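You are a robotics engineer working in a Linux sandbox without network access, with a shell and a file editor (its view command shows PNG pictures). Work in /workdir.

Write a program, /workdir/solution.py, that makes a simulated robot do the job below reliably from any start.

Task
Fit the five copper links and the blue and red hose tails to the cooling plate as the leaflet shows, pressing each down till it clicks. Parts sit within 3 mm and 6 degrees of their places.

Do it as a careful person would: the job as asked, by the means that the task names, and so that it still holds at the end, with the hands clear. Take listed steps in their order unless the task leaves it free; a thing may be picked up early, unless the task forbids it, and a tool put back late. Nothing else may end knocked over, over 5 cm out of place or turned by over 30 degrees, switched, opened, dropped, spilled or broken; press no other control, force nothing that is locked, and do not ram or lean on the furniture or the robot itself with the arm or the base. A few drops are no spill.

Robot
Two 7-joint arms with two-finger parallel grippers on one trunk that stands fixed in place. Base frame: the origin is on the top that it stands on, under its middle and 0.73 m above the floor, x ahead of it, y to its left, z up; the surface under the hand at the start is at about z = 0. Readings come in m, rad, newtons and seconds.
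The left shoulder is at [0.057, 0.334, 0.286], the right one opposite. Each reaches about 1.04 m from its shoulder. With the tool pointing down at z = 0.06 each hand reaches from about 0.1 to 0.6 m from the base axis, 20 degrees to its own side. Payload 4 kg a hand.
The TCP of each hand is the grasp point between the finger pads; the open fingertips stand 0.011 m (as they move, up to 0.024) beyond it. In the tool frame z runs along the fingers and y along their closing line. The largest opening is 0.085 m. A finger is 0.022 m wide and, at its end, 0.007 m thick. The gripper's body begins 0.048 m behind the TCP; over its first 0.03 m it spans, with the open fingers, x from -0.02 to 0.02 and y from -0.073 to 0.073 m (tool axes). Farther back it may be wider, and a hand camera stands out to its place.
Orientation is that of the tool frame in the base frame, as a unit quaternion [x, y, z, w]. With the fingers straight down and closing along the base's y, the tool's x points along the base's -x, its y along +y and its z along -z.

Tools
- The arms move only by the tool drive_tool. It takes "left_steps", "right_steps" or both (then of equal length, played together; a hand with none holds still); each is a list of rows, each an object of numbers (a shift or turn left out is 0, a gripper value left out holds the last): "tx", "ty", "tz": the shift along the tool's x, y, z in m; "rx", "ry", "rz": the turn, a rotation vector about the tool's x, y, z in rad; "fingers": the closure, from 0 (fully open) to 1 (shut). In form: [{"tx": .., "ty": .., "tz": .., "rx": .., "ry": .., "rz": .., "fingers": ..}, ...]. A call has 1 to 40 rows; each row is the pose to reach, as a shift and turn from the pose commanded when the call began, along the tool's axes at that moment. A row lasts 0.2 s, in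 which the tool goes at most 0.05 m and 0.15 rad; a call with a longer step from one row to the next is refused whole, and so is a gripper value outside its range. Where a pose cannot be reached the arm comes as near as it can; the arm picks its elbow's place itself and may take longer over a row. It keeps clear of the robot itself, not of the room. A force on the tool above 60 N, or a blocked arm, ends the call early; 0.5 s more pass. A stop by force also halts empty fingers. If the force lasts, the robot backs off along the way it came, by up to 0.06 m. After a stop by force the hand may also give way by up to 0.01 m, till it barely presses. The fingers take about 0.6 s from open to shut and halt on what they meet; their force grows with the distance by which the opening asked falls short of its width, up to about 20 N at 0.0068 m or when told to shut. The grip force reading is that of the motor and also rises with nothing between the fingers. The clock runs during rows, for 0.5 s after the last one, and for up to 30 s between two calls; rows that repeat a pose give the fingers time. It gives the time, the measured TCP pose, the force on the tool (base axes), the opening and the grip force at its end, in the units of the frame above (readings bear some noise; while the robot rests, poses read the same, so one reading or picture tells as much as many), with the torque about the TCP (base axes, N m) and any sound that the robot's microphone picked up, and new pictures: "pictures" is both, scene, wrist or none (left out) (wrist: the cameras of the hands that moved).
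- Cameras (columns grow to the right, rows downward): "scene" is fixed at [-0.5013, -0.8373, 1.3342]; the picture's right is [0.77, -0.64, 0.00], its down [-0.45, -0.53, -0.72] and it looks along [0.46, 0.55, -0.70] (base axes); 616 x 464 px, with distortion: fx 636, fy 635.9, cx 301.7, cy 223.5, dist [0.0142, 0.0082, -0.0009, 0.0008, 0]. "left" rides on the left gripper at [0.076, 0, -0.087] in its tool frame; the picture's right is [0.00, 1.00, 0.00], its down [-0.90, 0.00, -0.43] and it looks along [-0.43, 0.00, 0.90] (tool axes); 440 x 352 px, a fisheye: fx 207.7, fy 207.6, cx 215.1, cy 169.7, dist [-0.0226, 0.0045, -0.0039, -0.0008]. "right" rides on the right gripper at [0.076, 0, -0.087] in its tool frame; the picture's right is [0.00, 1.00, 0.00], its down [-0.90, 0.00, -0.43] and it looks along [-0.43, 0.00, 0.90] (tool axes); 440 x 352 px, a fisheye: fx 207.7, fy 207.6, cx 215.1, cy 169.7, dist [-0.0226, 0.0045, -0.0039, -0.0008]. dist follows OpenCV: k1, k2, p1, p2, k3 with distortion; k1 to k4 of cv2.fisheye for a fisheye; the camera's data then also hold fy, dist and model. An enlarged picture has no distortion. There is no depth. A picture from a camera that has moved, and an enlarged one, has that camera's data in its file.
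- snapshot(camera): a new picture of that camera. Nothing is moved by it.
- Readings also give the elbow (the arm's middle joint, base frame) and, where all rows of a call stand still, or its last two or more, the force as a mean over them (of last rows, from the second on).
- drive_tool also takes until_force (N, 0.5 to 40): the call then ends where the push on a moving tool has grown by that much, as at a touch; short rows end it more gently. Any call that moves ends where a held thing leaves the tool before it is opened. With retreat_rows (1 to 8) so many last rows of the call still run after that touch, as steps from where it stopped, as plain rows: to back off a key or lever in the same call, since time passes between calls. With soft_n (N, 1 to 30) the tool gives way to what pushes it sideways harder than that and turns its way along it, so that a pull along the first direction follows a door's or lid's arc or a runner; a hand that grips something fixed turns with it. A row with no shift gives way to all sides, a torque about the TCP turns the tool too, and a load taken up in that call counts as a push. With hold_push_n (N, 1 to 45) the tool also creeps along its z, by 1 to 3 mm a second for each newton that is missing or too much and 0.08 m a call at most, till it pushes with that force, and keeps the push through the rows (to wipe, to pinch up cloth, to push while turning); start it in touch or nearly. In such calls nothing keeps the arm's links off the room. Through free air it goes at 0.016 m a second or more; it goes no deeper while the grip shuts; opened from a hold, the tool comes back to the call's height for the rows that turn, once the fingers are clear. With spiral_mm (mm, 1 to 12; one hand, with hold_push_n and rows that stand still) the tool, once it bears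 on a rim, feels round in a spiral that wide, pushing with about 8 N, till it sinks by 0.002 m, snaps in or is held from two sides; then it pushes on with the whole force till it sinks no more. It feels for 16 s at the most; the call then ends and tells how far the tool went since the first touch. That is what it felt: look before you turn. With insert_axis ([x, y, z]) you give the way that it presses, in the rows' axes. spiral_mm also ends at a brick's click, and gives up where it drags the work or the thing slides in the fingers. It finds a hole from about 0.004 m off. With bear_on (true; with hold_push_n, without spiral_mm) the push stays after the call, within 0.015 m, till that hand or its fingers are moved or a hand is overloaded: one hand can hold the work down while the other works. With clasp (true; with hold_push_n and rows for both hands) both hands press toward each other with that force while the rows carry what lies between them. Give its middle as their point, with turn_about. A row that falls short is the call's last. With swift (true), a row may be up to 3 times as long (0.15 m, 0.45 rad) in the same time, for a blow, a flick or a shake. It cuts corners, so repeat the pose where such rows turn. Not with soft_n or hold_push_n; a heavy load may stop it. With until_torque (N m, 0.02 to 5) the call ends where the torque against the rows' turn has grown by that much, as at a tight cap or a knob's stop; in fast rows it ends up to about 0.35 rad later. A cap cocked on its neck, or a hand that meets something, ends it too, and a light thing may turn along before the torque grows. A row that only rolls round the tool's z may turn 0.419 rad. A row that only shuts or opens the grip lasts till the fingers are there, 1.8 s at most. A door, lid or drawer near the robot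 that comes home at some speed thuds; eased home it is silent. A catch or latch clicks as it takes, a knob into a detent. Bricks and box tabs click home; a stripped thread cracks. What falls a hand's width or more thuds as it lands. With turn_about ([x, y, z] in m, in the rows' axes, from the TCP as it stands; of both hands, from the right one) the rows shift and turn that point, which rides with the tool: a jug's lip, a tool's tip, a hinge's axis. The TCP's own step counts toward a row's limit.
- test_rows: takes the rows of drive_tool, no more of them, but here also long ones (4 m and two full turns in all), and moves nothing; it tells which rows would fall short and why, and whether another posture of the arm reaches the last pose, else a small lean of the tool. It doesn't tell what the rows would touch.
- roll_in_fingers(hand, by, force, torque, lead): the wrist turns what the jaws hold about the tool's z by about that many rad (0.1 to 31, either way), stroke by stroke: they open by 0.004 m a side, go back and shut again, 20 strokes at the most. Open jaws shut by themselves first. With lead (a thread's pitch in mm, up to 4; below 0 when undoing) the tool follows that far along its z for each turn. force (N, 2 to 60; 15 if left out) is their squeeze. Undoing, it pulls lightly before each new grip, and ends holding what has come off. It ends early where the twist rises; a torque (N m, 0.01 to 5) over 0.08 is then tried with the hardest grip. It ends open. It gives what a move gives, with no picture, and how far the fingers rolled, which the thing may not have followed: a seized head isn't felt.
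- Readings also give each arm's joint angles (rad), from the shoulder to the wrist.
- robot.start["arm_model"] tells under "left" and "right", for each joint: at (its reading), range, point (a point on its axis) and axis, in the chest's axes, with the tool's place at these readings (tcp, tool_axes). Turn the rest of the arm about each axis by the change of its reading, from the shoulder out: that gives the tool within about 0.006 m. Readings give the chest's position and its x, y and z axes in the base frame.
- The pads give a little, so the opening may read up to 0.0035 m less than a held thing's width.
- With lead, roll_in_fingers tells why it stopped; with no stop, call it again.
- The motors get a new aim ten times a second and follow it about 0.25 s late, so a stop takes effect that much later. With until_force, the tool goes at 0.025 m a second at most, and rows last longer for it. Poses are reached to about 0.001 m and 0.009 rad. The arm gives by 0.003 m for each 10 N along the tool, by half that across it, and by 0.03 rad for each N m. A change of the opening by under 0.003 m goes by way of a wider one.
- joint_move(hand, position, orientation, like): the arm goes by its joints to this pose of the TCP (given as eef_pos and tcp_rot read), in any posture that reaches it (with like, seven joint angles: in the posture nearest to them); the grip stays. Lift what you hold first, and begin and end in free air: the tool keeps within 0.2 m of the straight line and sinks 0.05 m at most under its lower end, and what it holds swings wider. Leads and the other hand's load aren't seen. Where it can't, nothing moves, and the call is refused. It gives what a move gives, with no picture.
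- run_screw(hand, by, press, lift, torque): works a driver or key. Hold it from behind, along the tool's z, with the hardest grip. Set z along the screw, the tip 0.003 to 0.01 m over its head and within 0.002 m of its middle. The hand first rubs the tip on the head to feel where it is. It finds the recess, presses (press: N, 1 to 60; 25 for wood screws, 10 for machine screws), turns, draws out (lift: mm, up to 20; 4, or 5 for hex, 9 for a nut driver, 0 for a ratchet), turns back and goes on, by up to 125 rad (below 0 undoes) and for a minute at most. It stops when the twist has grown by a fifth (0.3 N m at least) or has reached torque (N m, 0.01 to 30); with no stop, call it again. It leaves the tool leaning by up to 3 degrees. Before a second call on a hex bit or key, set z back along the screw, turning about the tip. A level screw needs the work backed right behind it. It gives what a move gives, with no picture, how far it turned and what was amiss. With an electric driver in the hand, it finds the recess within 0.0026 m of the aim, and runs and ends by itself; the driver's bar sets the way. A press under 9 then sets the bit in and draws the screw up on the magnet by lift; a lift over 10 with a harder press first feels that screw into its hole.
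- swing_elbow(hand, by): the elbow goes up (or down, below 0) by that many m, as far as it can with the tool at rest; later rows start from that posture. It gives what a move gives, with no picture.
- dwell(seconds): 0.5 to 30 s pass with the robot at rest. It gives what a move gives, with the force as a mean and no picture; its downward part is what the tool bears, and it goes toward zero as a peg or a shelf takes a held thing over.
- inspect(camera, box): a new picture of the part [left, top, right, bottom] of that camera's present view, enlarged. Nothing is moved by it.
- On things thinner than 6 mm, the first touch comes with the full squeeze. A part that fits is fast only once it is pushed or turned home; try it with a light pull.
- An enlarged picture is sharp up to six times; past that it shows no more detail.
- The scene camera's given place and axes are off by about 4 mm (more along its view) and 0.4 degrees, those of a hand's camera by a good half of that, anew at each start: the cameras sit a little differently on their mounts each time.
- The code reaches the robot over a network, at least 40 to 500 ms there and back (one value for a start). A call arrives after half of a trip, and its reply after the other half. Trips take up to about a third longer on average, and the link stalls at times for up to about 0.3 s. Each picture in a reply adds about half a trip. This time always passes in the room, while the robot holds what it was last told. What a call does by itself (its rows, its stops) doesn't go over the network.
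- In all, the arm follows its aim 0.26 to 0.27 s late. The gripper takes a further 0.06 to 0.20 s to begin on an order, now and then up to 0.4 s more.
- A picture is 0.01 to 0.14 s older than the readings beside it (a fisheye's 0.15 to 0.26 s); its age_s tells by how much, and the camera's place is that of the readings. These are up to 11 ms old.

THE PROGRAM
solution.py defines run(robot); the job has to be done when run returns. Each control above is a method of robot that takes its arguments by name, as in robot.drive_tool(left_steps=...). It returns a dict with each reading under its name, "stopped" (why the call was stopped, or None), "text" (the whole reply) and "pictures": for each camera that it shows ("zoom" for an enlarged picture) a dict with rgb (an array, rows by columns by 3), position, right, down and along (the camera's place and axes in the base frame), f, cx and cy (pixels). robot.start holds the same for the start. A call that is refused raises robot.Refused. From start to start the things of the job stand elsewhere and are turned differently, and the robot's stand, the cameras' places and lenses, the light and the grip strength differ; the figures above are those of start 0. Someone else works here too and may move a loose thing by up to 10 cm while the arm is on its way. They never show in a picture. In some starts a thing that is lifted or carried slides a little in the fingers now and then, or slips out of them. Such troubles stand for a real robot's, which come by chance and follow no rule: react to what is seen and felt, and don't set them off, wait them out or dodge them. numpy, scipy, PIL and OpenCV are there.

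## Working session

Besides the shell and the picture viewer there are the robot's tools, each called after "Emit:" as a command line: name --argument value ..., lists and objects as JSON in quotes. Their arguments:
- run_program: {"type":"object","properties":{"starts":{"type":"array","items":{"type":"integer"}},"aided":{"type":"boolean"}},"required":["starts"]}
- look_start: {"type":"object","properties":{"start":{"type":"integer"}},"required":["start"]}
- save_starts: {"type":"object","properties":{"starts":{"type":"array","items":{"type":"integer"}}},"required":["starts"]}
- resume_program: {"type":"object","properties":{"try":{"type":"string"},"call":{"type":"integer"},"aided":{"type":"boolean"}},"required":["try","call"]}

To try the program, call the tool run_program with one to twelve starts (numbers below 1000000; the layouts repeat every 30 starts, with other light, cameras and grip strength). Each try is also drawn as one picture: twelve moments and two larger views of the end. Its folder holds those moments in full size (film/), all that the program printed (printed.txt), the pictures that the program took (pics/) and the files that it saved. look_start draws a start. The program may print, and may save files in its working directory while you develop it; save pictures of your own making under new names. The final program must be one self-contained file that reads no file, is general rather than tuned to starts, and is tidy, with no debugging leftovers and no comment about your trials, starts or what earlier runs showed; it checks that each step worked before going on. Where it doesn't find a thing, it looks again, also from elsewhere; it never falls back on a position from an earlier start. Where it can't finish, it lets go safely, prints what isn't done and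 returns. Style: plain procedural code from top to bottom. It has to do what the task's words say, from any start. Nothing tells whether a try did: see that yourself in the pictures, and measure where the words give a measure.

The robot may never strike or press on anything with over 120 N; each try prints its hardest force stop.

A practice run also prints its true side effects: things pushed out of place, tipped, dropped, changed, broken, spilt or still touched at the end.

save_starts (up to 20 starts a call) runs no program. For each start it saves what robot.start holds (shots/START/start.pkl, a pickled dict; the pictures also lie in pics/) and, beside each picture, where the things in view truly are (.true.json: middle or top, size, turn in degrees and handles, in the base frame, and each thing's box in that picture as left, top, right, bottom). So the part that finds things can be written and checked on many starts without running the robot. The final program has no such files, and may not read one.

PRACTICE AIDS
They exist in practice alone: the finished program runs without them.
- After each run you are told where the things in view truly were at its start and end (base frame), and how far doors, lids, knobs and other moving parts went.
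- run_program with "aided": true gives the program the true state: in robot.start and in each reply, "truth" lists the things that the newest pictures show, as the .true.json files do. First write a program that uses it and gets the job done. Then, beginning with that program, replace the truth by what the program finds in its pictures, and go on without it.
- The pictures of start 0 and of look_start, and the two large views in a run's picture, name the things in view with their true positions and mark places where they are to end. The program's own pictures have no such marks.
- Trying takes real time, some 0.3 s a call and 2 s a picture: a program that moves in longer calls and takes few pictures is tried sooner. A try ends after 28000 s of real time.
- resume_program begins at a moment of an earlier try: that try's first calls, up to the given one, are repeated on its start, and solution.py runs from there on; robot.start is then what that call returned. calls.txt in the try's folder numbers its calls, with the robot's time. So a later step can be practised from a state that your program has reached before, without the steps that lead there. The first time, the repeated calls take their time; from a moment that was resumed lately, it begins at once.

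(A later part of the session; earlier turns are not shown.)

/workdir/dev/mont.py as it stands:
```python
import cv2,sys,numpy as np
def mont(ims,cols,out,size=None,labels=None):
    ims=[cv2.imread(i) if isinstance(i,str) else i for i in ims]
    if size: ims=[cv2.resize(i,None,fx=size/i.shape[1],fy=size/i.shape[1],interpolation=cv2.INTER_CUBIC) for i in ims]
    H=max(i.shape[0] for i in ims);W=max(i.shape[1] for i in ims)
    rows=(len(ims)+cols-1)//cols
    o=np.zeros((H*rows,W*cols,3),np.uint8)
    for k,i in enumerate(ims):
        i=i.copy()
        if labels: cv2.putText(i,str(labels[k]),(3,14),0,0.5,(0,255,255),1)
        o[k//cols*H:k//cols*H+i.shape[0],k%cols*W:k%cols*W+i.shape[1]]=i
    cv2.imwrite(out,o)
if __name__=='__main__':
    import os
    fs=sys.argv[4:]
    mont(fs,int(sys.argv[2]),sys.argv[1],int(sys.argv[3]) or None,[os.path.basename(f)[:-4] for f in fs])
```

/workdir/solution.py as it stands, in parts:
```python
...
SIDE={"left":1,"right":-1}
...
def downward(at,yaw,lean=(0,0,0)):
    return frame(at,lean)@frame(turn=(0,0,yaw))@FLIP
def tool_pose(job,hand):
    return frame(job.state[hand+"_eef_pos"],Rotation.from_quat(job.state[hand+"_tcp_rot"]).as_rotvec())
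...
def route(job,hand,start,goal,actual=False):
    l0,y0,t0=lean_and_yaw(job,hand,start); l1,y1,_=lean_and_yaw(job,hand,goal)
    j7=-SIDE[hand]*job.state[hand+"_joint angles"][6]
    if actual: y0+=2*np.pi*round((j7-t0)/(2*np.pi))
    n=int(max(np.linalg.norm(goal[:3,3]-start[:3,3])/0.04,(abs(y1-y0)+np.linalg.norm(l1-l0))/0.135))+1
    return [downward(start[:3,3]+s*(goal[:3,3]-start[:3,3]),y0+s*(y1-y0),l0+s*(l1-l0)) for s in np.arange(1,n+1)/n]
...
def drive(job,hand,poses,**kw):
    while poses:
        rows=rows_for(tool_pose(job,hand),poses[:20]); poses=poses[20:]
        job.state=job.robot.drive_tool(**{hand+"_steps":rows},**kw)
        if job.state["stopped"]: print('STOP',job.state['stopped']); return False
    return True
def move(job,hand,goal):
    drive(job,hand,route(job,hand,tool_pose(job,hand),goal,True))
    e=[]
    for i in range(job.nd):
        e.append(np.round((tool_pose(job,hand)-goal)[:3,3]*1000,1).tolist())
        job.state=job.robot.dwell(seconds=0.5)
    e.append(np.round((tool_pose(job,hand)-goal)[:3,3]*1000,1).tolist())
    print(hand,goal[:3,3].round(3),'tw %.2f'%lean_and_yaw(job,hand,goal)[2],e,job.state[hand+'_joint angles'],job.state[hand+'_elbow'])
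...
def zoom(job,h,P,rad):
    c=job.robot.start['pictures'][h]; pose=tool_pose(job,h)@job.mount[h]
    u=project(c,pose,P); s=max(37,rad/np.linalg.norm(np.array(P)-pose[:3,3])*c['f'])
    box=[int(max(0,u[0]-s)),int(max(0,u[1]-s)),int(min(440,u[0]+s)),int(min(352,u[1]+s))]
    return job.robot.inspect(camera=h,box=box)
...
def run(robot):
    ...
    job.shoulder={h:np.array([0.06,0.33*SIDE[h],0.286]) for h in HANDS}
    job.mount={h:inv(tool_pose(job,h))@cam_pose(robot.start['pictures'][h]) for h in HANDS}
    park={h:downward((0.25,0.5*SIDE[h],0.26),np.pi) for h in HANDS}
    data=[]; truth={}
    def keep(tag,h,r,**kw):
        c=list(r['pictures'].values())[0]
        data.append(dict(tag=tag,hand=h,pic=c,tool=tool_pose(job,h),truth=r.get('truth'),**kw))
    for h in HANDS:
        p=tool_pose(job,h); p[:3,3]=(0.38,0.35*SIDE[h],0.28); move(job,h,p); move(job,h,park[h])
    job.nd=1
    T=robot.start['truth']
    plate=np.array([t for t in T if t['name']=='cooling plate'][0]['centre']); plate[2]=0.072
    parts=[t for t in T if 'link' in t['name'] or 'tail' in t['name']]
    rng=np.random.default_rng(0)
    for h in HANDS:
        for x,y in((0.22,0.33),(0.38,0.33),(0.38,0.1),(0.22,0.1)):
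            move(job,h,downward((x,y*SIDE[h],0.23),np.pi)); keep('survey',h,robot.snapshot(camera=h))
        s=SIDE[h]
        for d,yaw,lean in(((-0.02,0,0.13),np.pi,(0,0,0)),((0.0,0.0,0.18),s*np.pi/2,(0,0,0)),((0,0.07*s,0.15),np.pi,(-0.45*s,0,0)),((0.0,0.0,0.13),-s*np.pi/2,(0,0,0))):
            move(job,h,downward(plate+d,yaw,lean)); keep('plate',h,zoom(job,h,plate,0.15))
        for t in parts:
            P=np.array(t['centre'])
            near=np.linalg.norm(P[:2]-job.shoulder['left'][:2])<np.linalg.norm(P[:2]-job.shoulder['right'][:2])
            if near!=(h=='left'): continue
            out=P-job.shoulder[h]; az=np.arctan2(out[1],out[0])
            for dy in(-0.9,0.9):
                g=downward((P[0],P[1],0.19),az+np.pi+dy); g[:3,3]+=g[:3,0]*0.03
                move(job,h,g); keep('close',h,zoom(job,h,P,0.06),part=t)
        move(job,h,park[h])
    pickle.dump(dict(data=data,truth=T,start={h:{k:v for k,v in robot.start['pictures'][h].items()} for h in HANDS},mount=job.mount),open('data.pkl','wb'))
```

Emit:
run_program --starts '[13]' --aided true

```text
start 13: the program ran to its end; ended at 182 s after 118 calls; force stops 0; side effects: none; picture: runs/010_start13/film.png
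truly, at the start (base frame, m): copper link middle [0.182, 0.245, 0.03], turned 121.0 degrees; copper link middle [0.182, 0.061, 0.03], turned -81.0 degrees; copper link middle [0.282, 0.24, 0.042], turned -50.0 degrees; copper link middle [0.191, -0.074, 0.03], turned 106.0 degrees; copper link middle [0.452, -0.338, 0.042], turned 104.0 degrees; blue hose tail middle [0.353, -0.189, 0.038], turned -34.0 degrees; red hose tail middle [0.313, -0.295, 0.038], turned 91.0 degrees; leaflet middle [0.592, 0.023, 0.133], turned -89.0 degrees; cooling plate middle [0.313, 0.005, 0.042], turned -90.0 degrees; cooling kit board middle [0.343, 0.005, 0.018], turned -90.0 degrees; blue t-shirt middle [0.605, -0.392, 0.044]; orange polishing cloth middle [0.566, 0.451, 0.021]
truly, at the end (base frame, m): copper link middle [0.182, 0.245, 0.03], turned 121.0 degrees; copper link middle [0.182, 0.061, 0.03], turned -81.0 degrees; copper link middle [0.282, 0.24, 0.042], turned -50.0 degrees; copper link middle [0.191, -0.074, 0.03], turned 106.0 degrees; copper link middle [0.452, -0.338, 0.042], turned 104.0 degrees; blue hose tail middle [0.353, -0.189, 0.038], turned -34.0 degrees; red hose tail middle [0.313, -0.295, 0.038], turned 91.0 degrees; orange polishing cloth middle [0.566, 0.451, 0.021]; blue t-shirt middle [0.605, -0.392, 0.044]
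-0.9]] [0.134, -0.283, 0.101, 2.354, 0.03, 1.066, -0.054] [-0.0551, -0.3505, 0.6897]
right [ 0.38 -0.33  0.23] tw 0.00 [[-2.2, -3.5, 0.9], [-2.2, -3.5, 0.9]] [0.12, 0.115, 0.145, 2.002, -0.014, 1.026, 0.03] [0.1072, -0.3261, 0.7029]
right [ 0.38 -0.1   0.23] tw -0.62 [[0.8, 0.7, 0.4], [0.8, 0.8, 0.3]] [0.553, 0.29, -0.08, 1.778, 0.019, 1.077, -0.635] [0.1651, -0.2712, 0.6914]
right [ 0.22 -0.1   0.23] tw -0.96 [[-0.8, 2.2, -0.9], [-0.1, 2.6, -0.9]] [0.757, 0.045, -0.215, 2.089, 0.012, 1.009, -0.983] [0.0768, -0.3207, 0.7077]
right [0.293 0.005 0.202] tw -0.96 [[1.0, 0.3, -0.5], [0.8, 0.3, -0.6]] [0.808, 0.361, -0.202, 1.787, 0.087, 1.002, -1.047] [0.1663, -0.2259, 0.6791]
right [0.313 0.005 0.252] tw 0.65 [[-1.5, -0.6, 0.9], [-1.6, -0.6, 0.6]] [0.522, 0.367, -0.552, 1.649, 0.201, 1.182, 0.456] [0.1917, -0.2624, 0.6799]
right [ 0.313 -0.065  0.222] tw -0.48 [[1.2, 0.6, 0.0], [1.4, 0.7, 0.0]] [0.175, 0.124, -0.335, 2.154, -0.538, 0.717, -0.115] [0.1106, -0.3271, 0.702]
right [0.313 0.005 0.202] tw -2.49 [[-0.1, -0.3, 0.3], [-0.2, -0.5, 0.6]] [0.915, 0.368, -0.003, 1.759, -0.005, 1.011, -2.484] [0.1558, -0.2135, 0.6778]
right [ 0.22  -0.068  0.19 ] tw -0.82 [[-0.2, 0.8, -1.3], [-0.1, 0.9, -1.2]] [0.696, 0.185, -0.374, 2.098, 0.089, 0.874, -0.925] [0.1238, -0.2859, 0.6992]
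right [ 0.179 -0.047  0.19 ] tw 0.82 [[-0.2, -1.5, 1.7], [0.7, -1.6, 1.4]] [0.545, 0.22, -0.726, 2.093, 0.187, 0.892, 0.621] [0.1372, -0.289, 0.6954]
right [ 0.47  -0.362  0.19 ] tw -0.84 [[0.2, 1.8, 1.2], [0.0, 2.0, 1.4]] [0.009, 0.368, 0.11, 1.803, -0.045, 0.976, -0.798] [0.2132, -0.3337, 0.6738]
right [ 0.471 -0.315  0.19 ] tw 0.84 [[-0.8, 0.2, -0.6], [-0.8, -0.3, -0.4]] [-0.188, 0.389, -0.305, 1.803, 0.145, 0.967, 0.698] [0.2142, -0.3632, 0.676]
right [ 0.38  -0.202  0.19 ] tw -0.83 [[-0.3, 1.0, 0.7], [0.0, 0.9, 0.6]] [0.29, 0.241, -0.106, 1.998, 0.03, 0.906, -0.859] [0.1589, -0.3092, 0.6964]
right [ 0.36 -0.16  0.19] tw 0.83 [[-0.1, -0.8, -0.3], [-0.4, 0.0, -0.1]] [0.127, 0.269, -0.471, 1.998, 0.152, 0.904, 0.672] [0.1698, -0.322, 0.6911]
right [ 0.335 -0.316  0.19 ] tw -0.81 [[-0.6, -1.2, 1.1], [-0.4, -0.7, 0.7]] [0.017, 0.087, -0.033, 2.194, 0.005, 0.86, -0.817] [0.0956, -0.3357, 0.7047]
right [ 0.328 -0.269  0.19 ] tw 0.81 [[0.0, -0.3, 0.1], [-0.1, -0.2, 0.1]] [-0.009, 0.103, -0.244, 2.182, 0.031, 0.867, 0.784] [0.1025, -0.3359, 0.7031]
right [ 0.25 -0.5   0.26] tw 0.73 [[-1.3, 0.3, -0.6], [-1.0, 0.8, -0.7]] [-0.475, -0.082, 0.244, 2.1, 0.019, 1.119, 0.712] [0.0279, -0.3186, 0.7018]
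```

```bash
cd /workdir; R=$(ls -d runs/* | tail -1); ls $R; cut -c1-220 $R/printed.txt | head -24; python3 dev/mont.py pics/b.png 6 310 $(ls $R/pics/*.png | tail -n +4)
```

```text
calls.txt
data.pkl
film
film.png
pics
printed.txt
solution.py
left [0.38 0.35 0.28] tw 3.08 [[0.1, -0.3, -0.9], [0.2, -0.5, -1.2], [0.2, -0.5, -1.1], [0.2, -0.5, -1.1]] [0.29, 0.066, 0.379, 1.89, -0.023, 1.194, -3.046] [0.0934, 0.326, 0.7058]
left [0.25 0.5  0.26] tw -0.73 [[-0.3, 0.5, 0.3], [-0.2, 0.5, 0.2], [-0.2, 0.5, 0.3], [-0.2, 0.5, 0.3]] [0.227, -0.143, 0.866, 2.107, 0.119, 1.131, 0.579] [0.0083, 0.3486, 0.7051]
right [ 0.38 -0.35  0.28] tw -3.08 [[-0.6, -0.4, 0.0], [-0.5, -0.5, -0.1], [-0.5, -0.5, -0.1], [-0.5, -0.5, -0.1]] [0.138, 0.059, 0.216, 1.892, -0.01, 1.187, -3.06] [0.0875, -0.3316, 0.7058]
right [ 0.25 -0.5   0.26] tw 0.73 [[0.9, -0.2, 0.3], [0.7, 0.0, 0.3], [0.7, 0.0, 0.3], [0.7, 0.0, 0.2]] [-0.061, -0.103, 0.62, 2.101, 0.063, 1.126, 0.649] [0.0202, -0.331, 0.7055]
left [0.22 0.33 0.23] tw 0.00 [[-1.2, 1.5, -2.1], [-1.1, 1.4, -2.3]] [0.323, -0.293, 0.241, 2.363, 0.08, 1.068, -0.133] [-0.0489, 0.3735, 0.6874]
left [0.38 0.33 0.23] tw 0.00 [[1.1, 0.9, -0.4], [0.8, 0.8, -0.2]] [0.288, 0.124, 0.328, 2.0, -0.045, 1.028, 0.059] [0.1146, 0.3204, 0.7037]
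left [0.38 0.1  0.23] tw 0.62 [[0.5, -2.8, 1.9], [0.7, -2.3, 2.2]] [0.738, 0.281, 0.147, 1.784, -0.044, 1.075, -0.574] [0.1506, 0.2547, 0.6885]
left [0.22 0.1  0.23] tw 0.96 [[-1.0, 1.0, -0.5], [-0.5, 1.0, -0.4]] [0.956, 0.033, -0.003, 2.1, 0.003, 1.011, -0.962] [0.07, 0.3223, 0.7075]
left [0.293 0.005 0.202] tw 0.95 [[-2.0, -0.5, 0.2], [-2.1, -0.2, 0.5]] [0.976, 0.325, 0.038, 1.827, -0.019, 0.984, -0.929] [0.1415, 0.2215, 0.6845]
left [0.313 0.005 0.252] tw -0.66 [[1.3, -1.8, 0.0], [1.1, -1.7, -0.3]] [0.696, 0.321, -0.281, 1.672, 0.094, 1.162, 0.562] [0.1643, 0.2513, 0.6847]
left [0.313 0.075 0.222] tw 0.44 [[0.8, 1.8, 0.1], [0.6, 1.6, 0.1]] [0.379, 0.101, -0.056, 2.176, -0.602, 0.761, -0.009] [0.1024, 0.32, 0.7065]
left [0.313 0.005 0.202] tw 2.48 [[-0.1, -1.4, 0.0], [0.1, -1.3, -0.1]] [1.033, 0.358, 0.168, 1.782, -0.07, 1.009, -2.414] [0.1384, 0.2063, 0.681]
left [0.184 0.215 0.19 ] tw -0.76 [[0.2, 0.0, 0.0], [0.6, 0.5, -0.1]] [0.787, -0.171, 0.044, 2.436, 0.007, 0.881, 0.757] [0.0125, 0.385, 0.6991]
left [0.211 0.254 0.19 ] tw 0.76 [[-0.2, -1.3, 0.0], [-0.4, -1.3, -0.1]] [0.389, -0.169, -0.072, 2.435, -0.012, 0.88, -0.74] [-0.0043, 0.3618, 0.7008]
left [0.168 0.034 0.19 ] tw -0.83 [[-0.1, 0.6, -1.7], [0.1, 0.9, -1.7]] [0.799, 0.211, -0.49, 2.079, 0.134, 0.883, 0.674] [0.1246, 0.2736, 0.6981]
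left [0.211 0.054 0.19 ] tw 0.83 [[-0.6, 0.6, 0.5], [-0.6, 0.6, 0.4]] [0.906, 0.178, -0.182, 2.087, 0.037, 0.878, -0.859] [0.1083, 0.2742, 0.7]
left [0.29  0.211 0.19 ] tw -0.81 [[-0.5, -1.6, 0.5], [-0.6, -2.1, 0.6]] [0.093, 0.066, -0.407, 2.224, 0.037, 0.853, 0.763] [0.0852, 0.3307, 0.7073]
left [0.308 0.255 0.19 ] tw 0.81 [[0.7, 2.1, 0.3], [1.0, 1.9, 0.2]] [0.08, 0.059, -0.208, 2.229, 0.014, 0.855, -0.81] [0.0826, 0.3347, 0.7067]
left [0.25 0.5  0.26] tw -0.73 [[-1.0, 1.3, 0.7], [-0.9, 1.0, 0.6]] [0.115, -0.124, 0.768, 2.103, 0.103, 1.133, 0.599] [0.013, 0.3439, 0.704]
right [ 0.22 -0.33  0.23] tw 0.00 [[0.2, 1.1, -0.9], [0.1, 1.0, -0.9]] [0.134, -0.283, 0.101, 2.354, 0.03, 1.066, -0.054] [-0.0551, -0.3505, 0.6897]
right [ 0.38 -0.33  0.23] tw 0.00 [[-2.2, -3.5, 0.9], [-2.2, -3.5, 0.9]] [0.12, 0.115, 0.145, 2.002, -0.014, 1.026, 0.03] [0.1072, -0.3261, 0.7029]
right [ 0.38 -0.1   0.23] tw -0.62 [[0.8, 0.7, 0.4], [0.8, 0.8, 0.3]] [0.553, 0.29, -0.08, 1.778, 0.019, 1.077, -0.635] [0.1651, -0.2712, 0.6914]
right [ 0.22 -0.1   0.23] tw -0.96 [[-0.8, 2.2, -0.9], [-0.1, 2.6, -0.9]] [0.757, 0.045, -0.215, 2.089, 0.012, 1.009, -0.983] [0.0768, -0.3207, 0.7077]
right [0.293 0.005 0.202] tw -0.96 [[1.0, 0.3, -0.5], [0.8, 0.3, -0.6]] [0.808, 0.361, -0.202, 1.787, 0.087, 1.002, -1.047] [0.1663, -0.2259, 0.6791]
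```

View /workdir/pics/b.png

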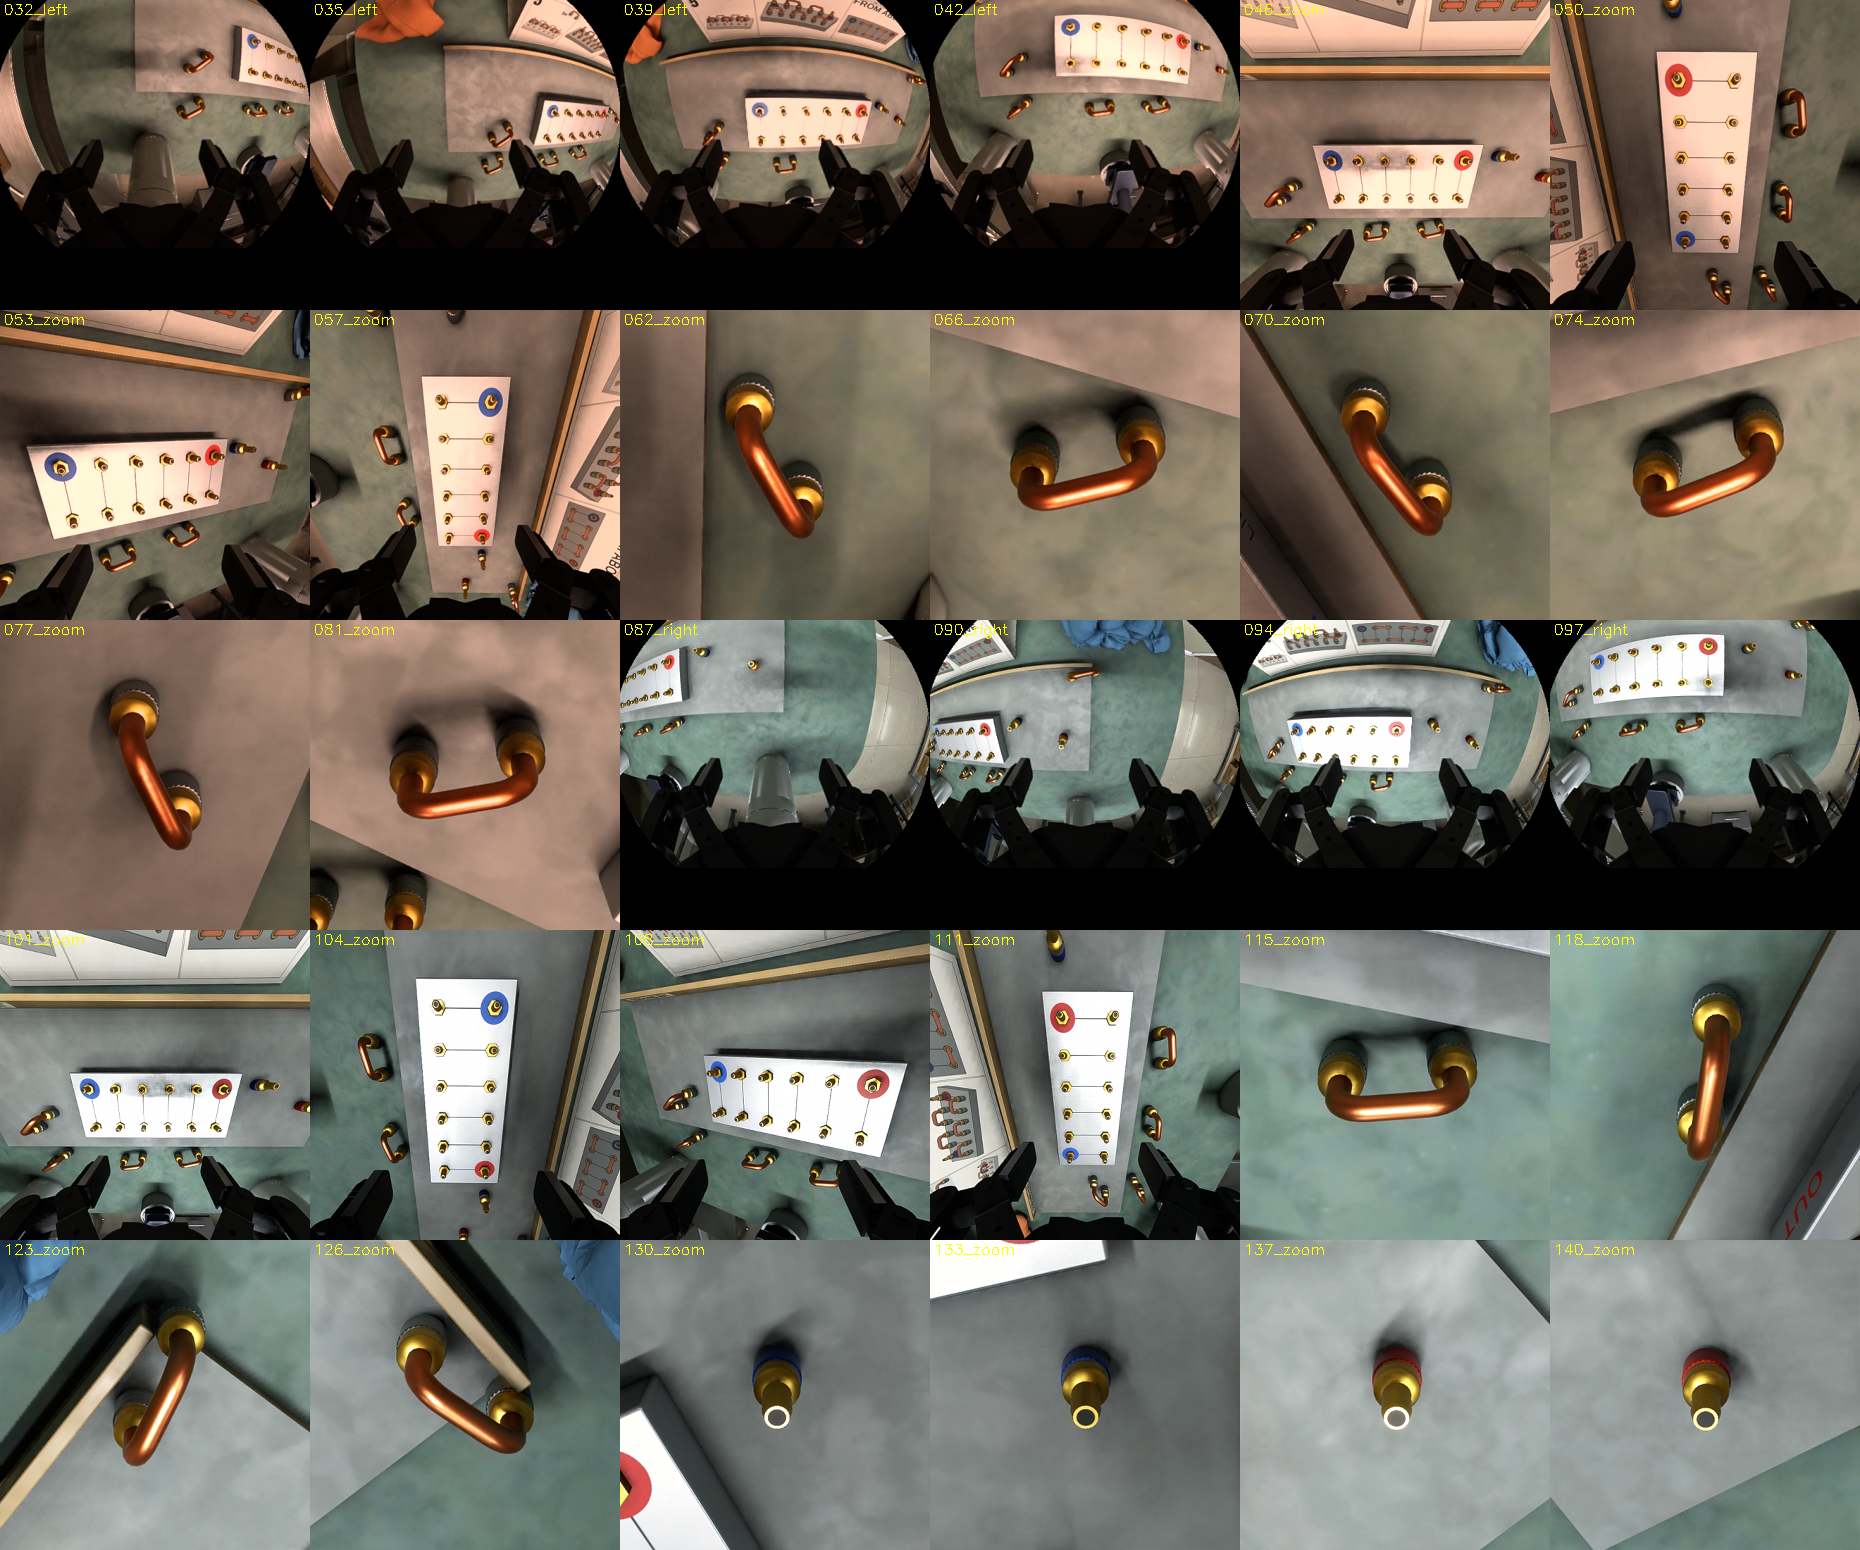

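```bash
cd /workdir; python3 - <<'E'
s=open('solution.py').read()
s=s.replace("p=tool_pose(job,h); p[:3,3]=(0.38,0.35*SIDE[h],0.28); move(job,h,p); move(job,h,park[h])","move(job,h,park[h])")
s=s.replace("nd=3","nd=0").replace("job.nd=1","job.nd=0").replace("drive(job,hand,route(job,hand,tool_pose(job,hand),goal,True))","drive(job,hand,route(job,hand,tool_pose(job,hand),goal,True)+[goal]*2)")
s=s.replace("g=downward((P[0],P[1],0.19),az+np.pi+dy); g[:3,3]+=g[:3,0]*0.03","g=downward((P[0],P[1],0.18),az+np.pi+dy); g[:3,3]+=g[:3,0]*(0.06 if dy<0 else 0.02)")
s=s.replace("zoom(job,h,plate,0.15)","zoom(job,h,plate,0.125)")
s=s.replace("T=robot.start['truth']\n","T=robot.start['truth']\n    print(T)\n")
open('solution.py','w').write(s)
E
cp solution.py dev/gather.py
```

```text
(no output)
```

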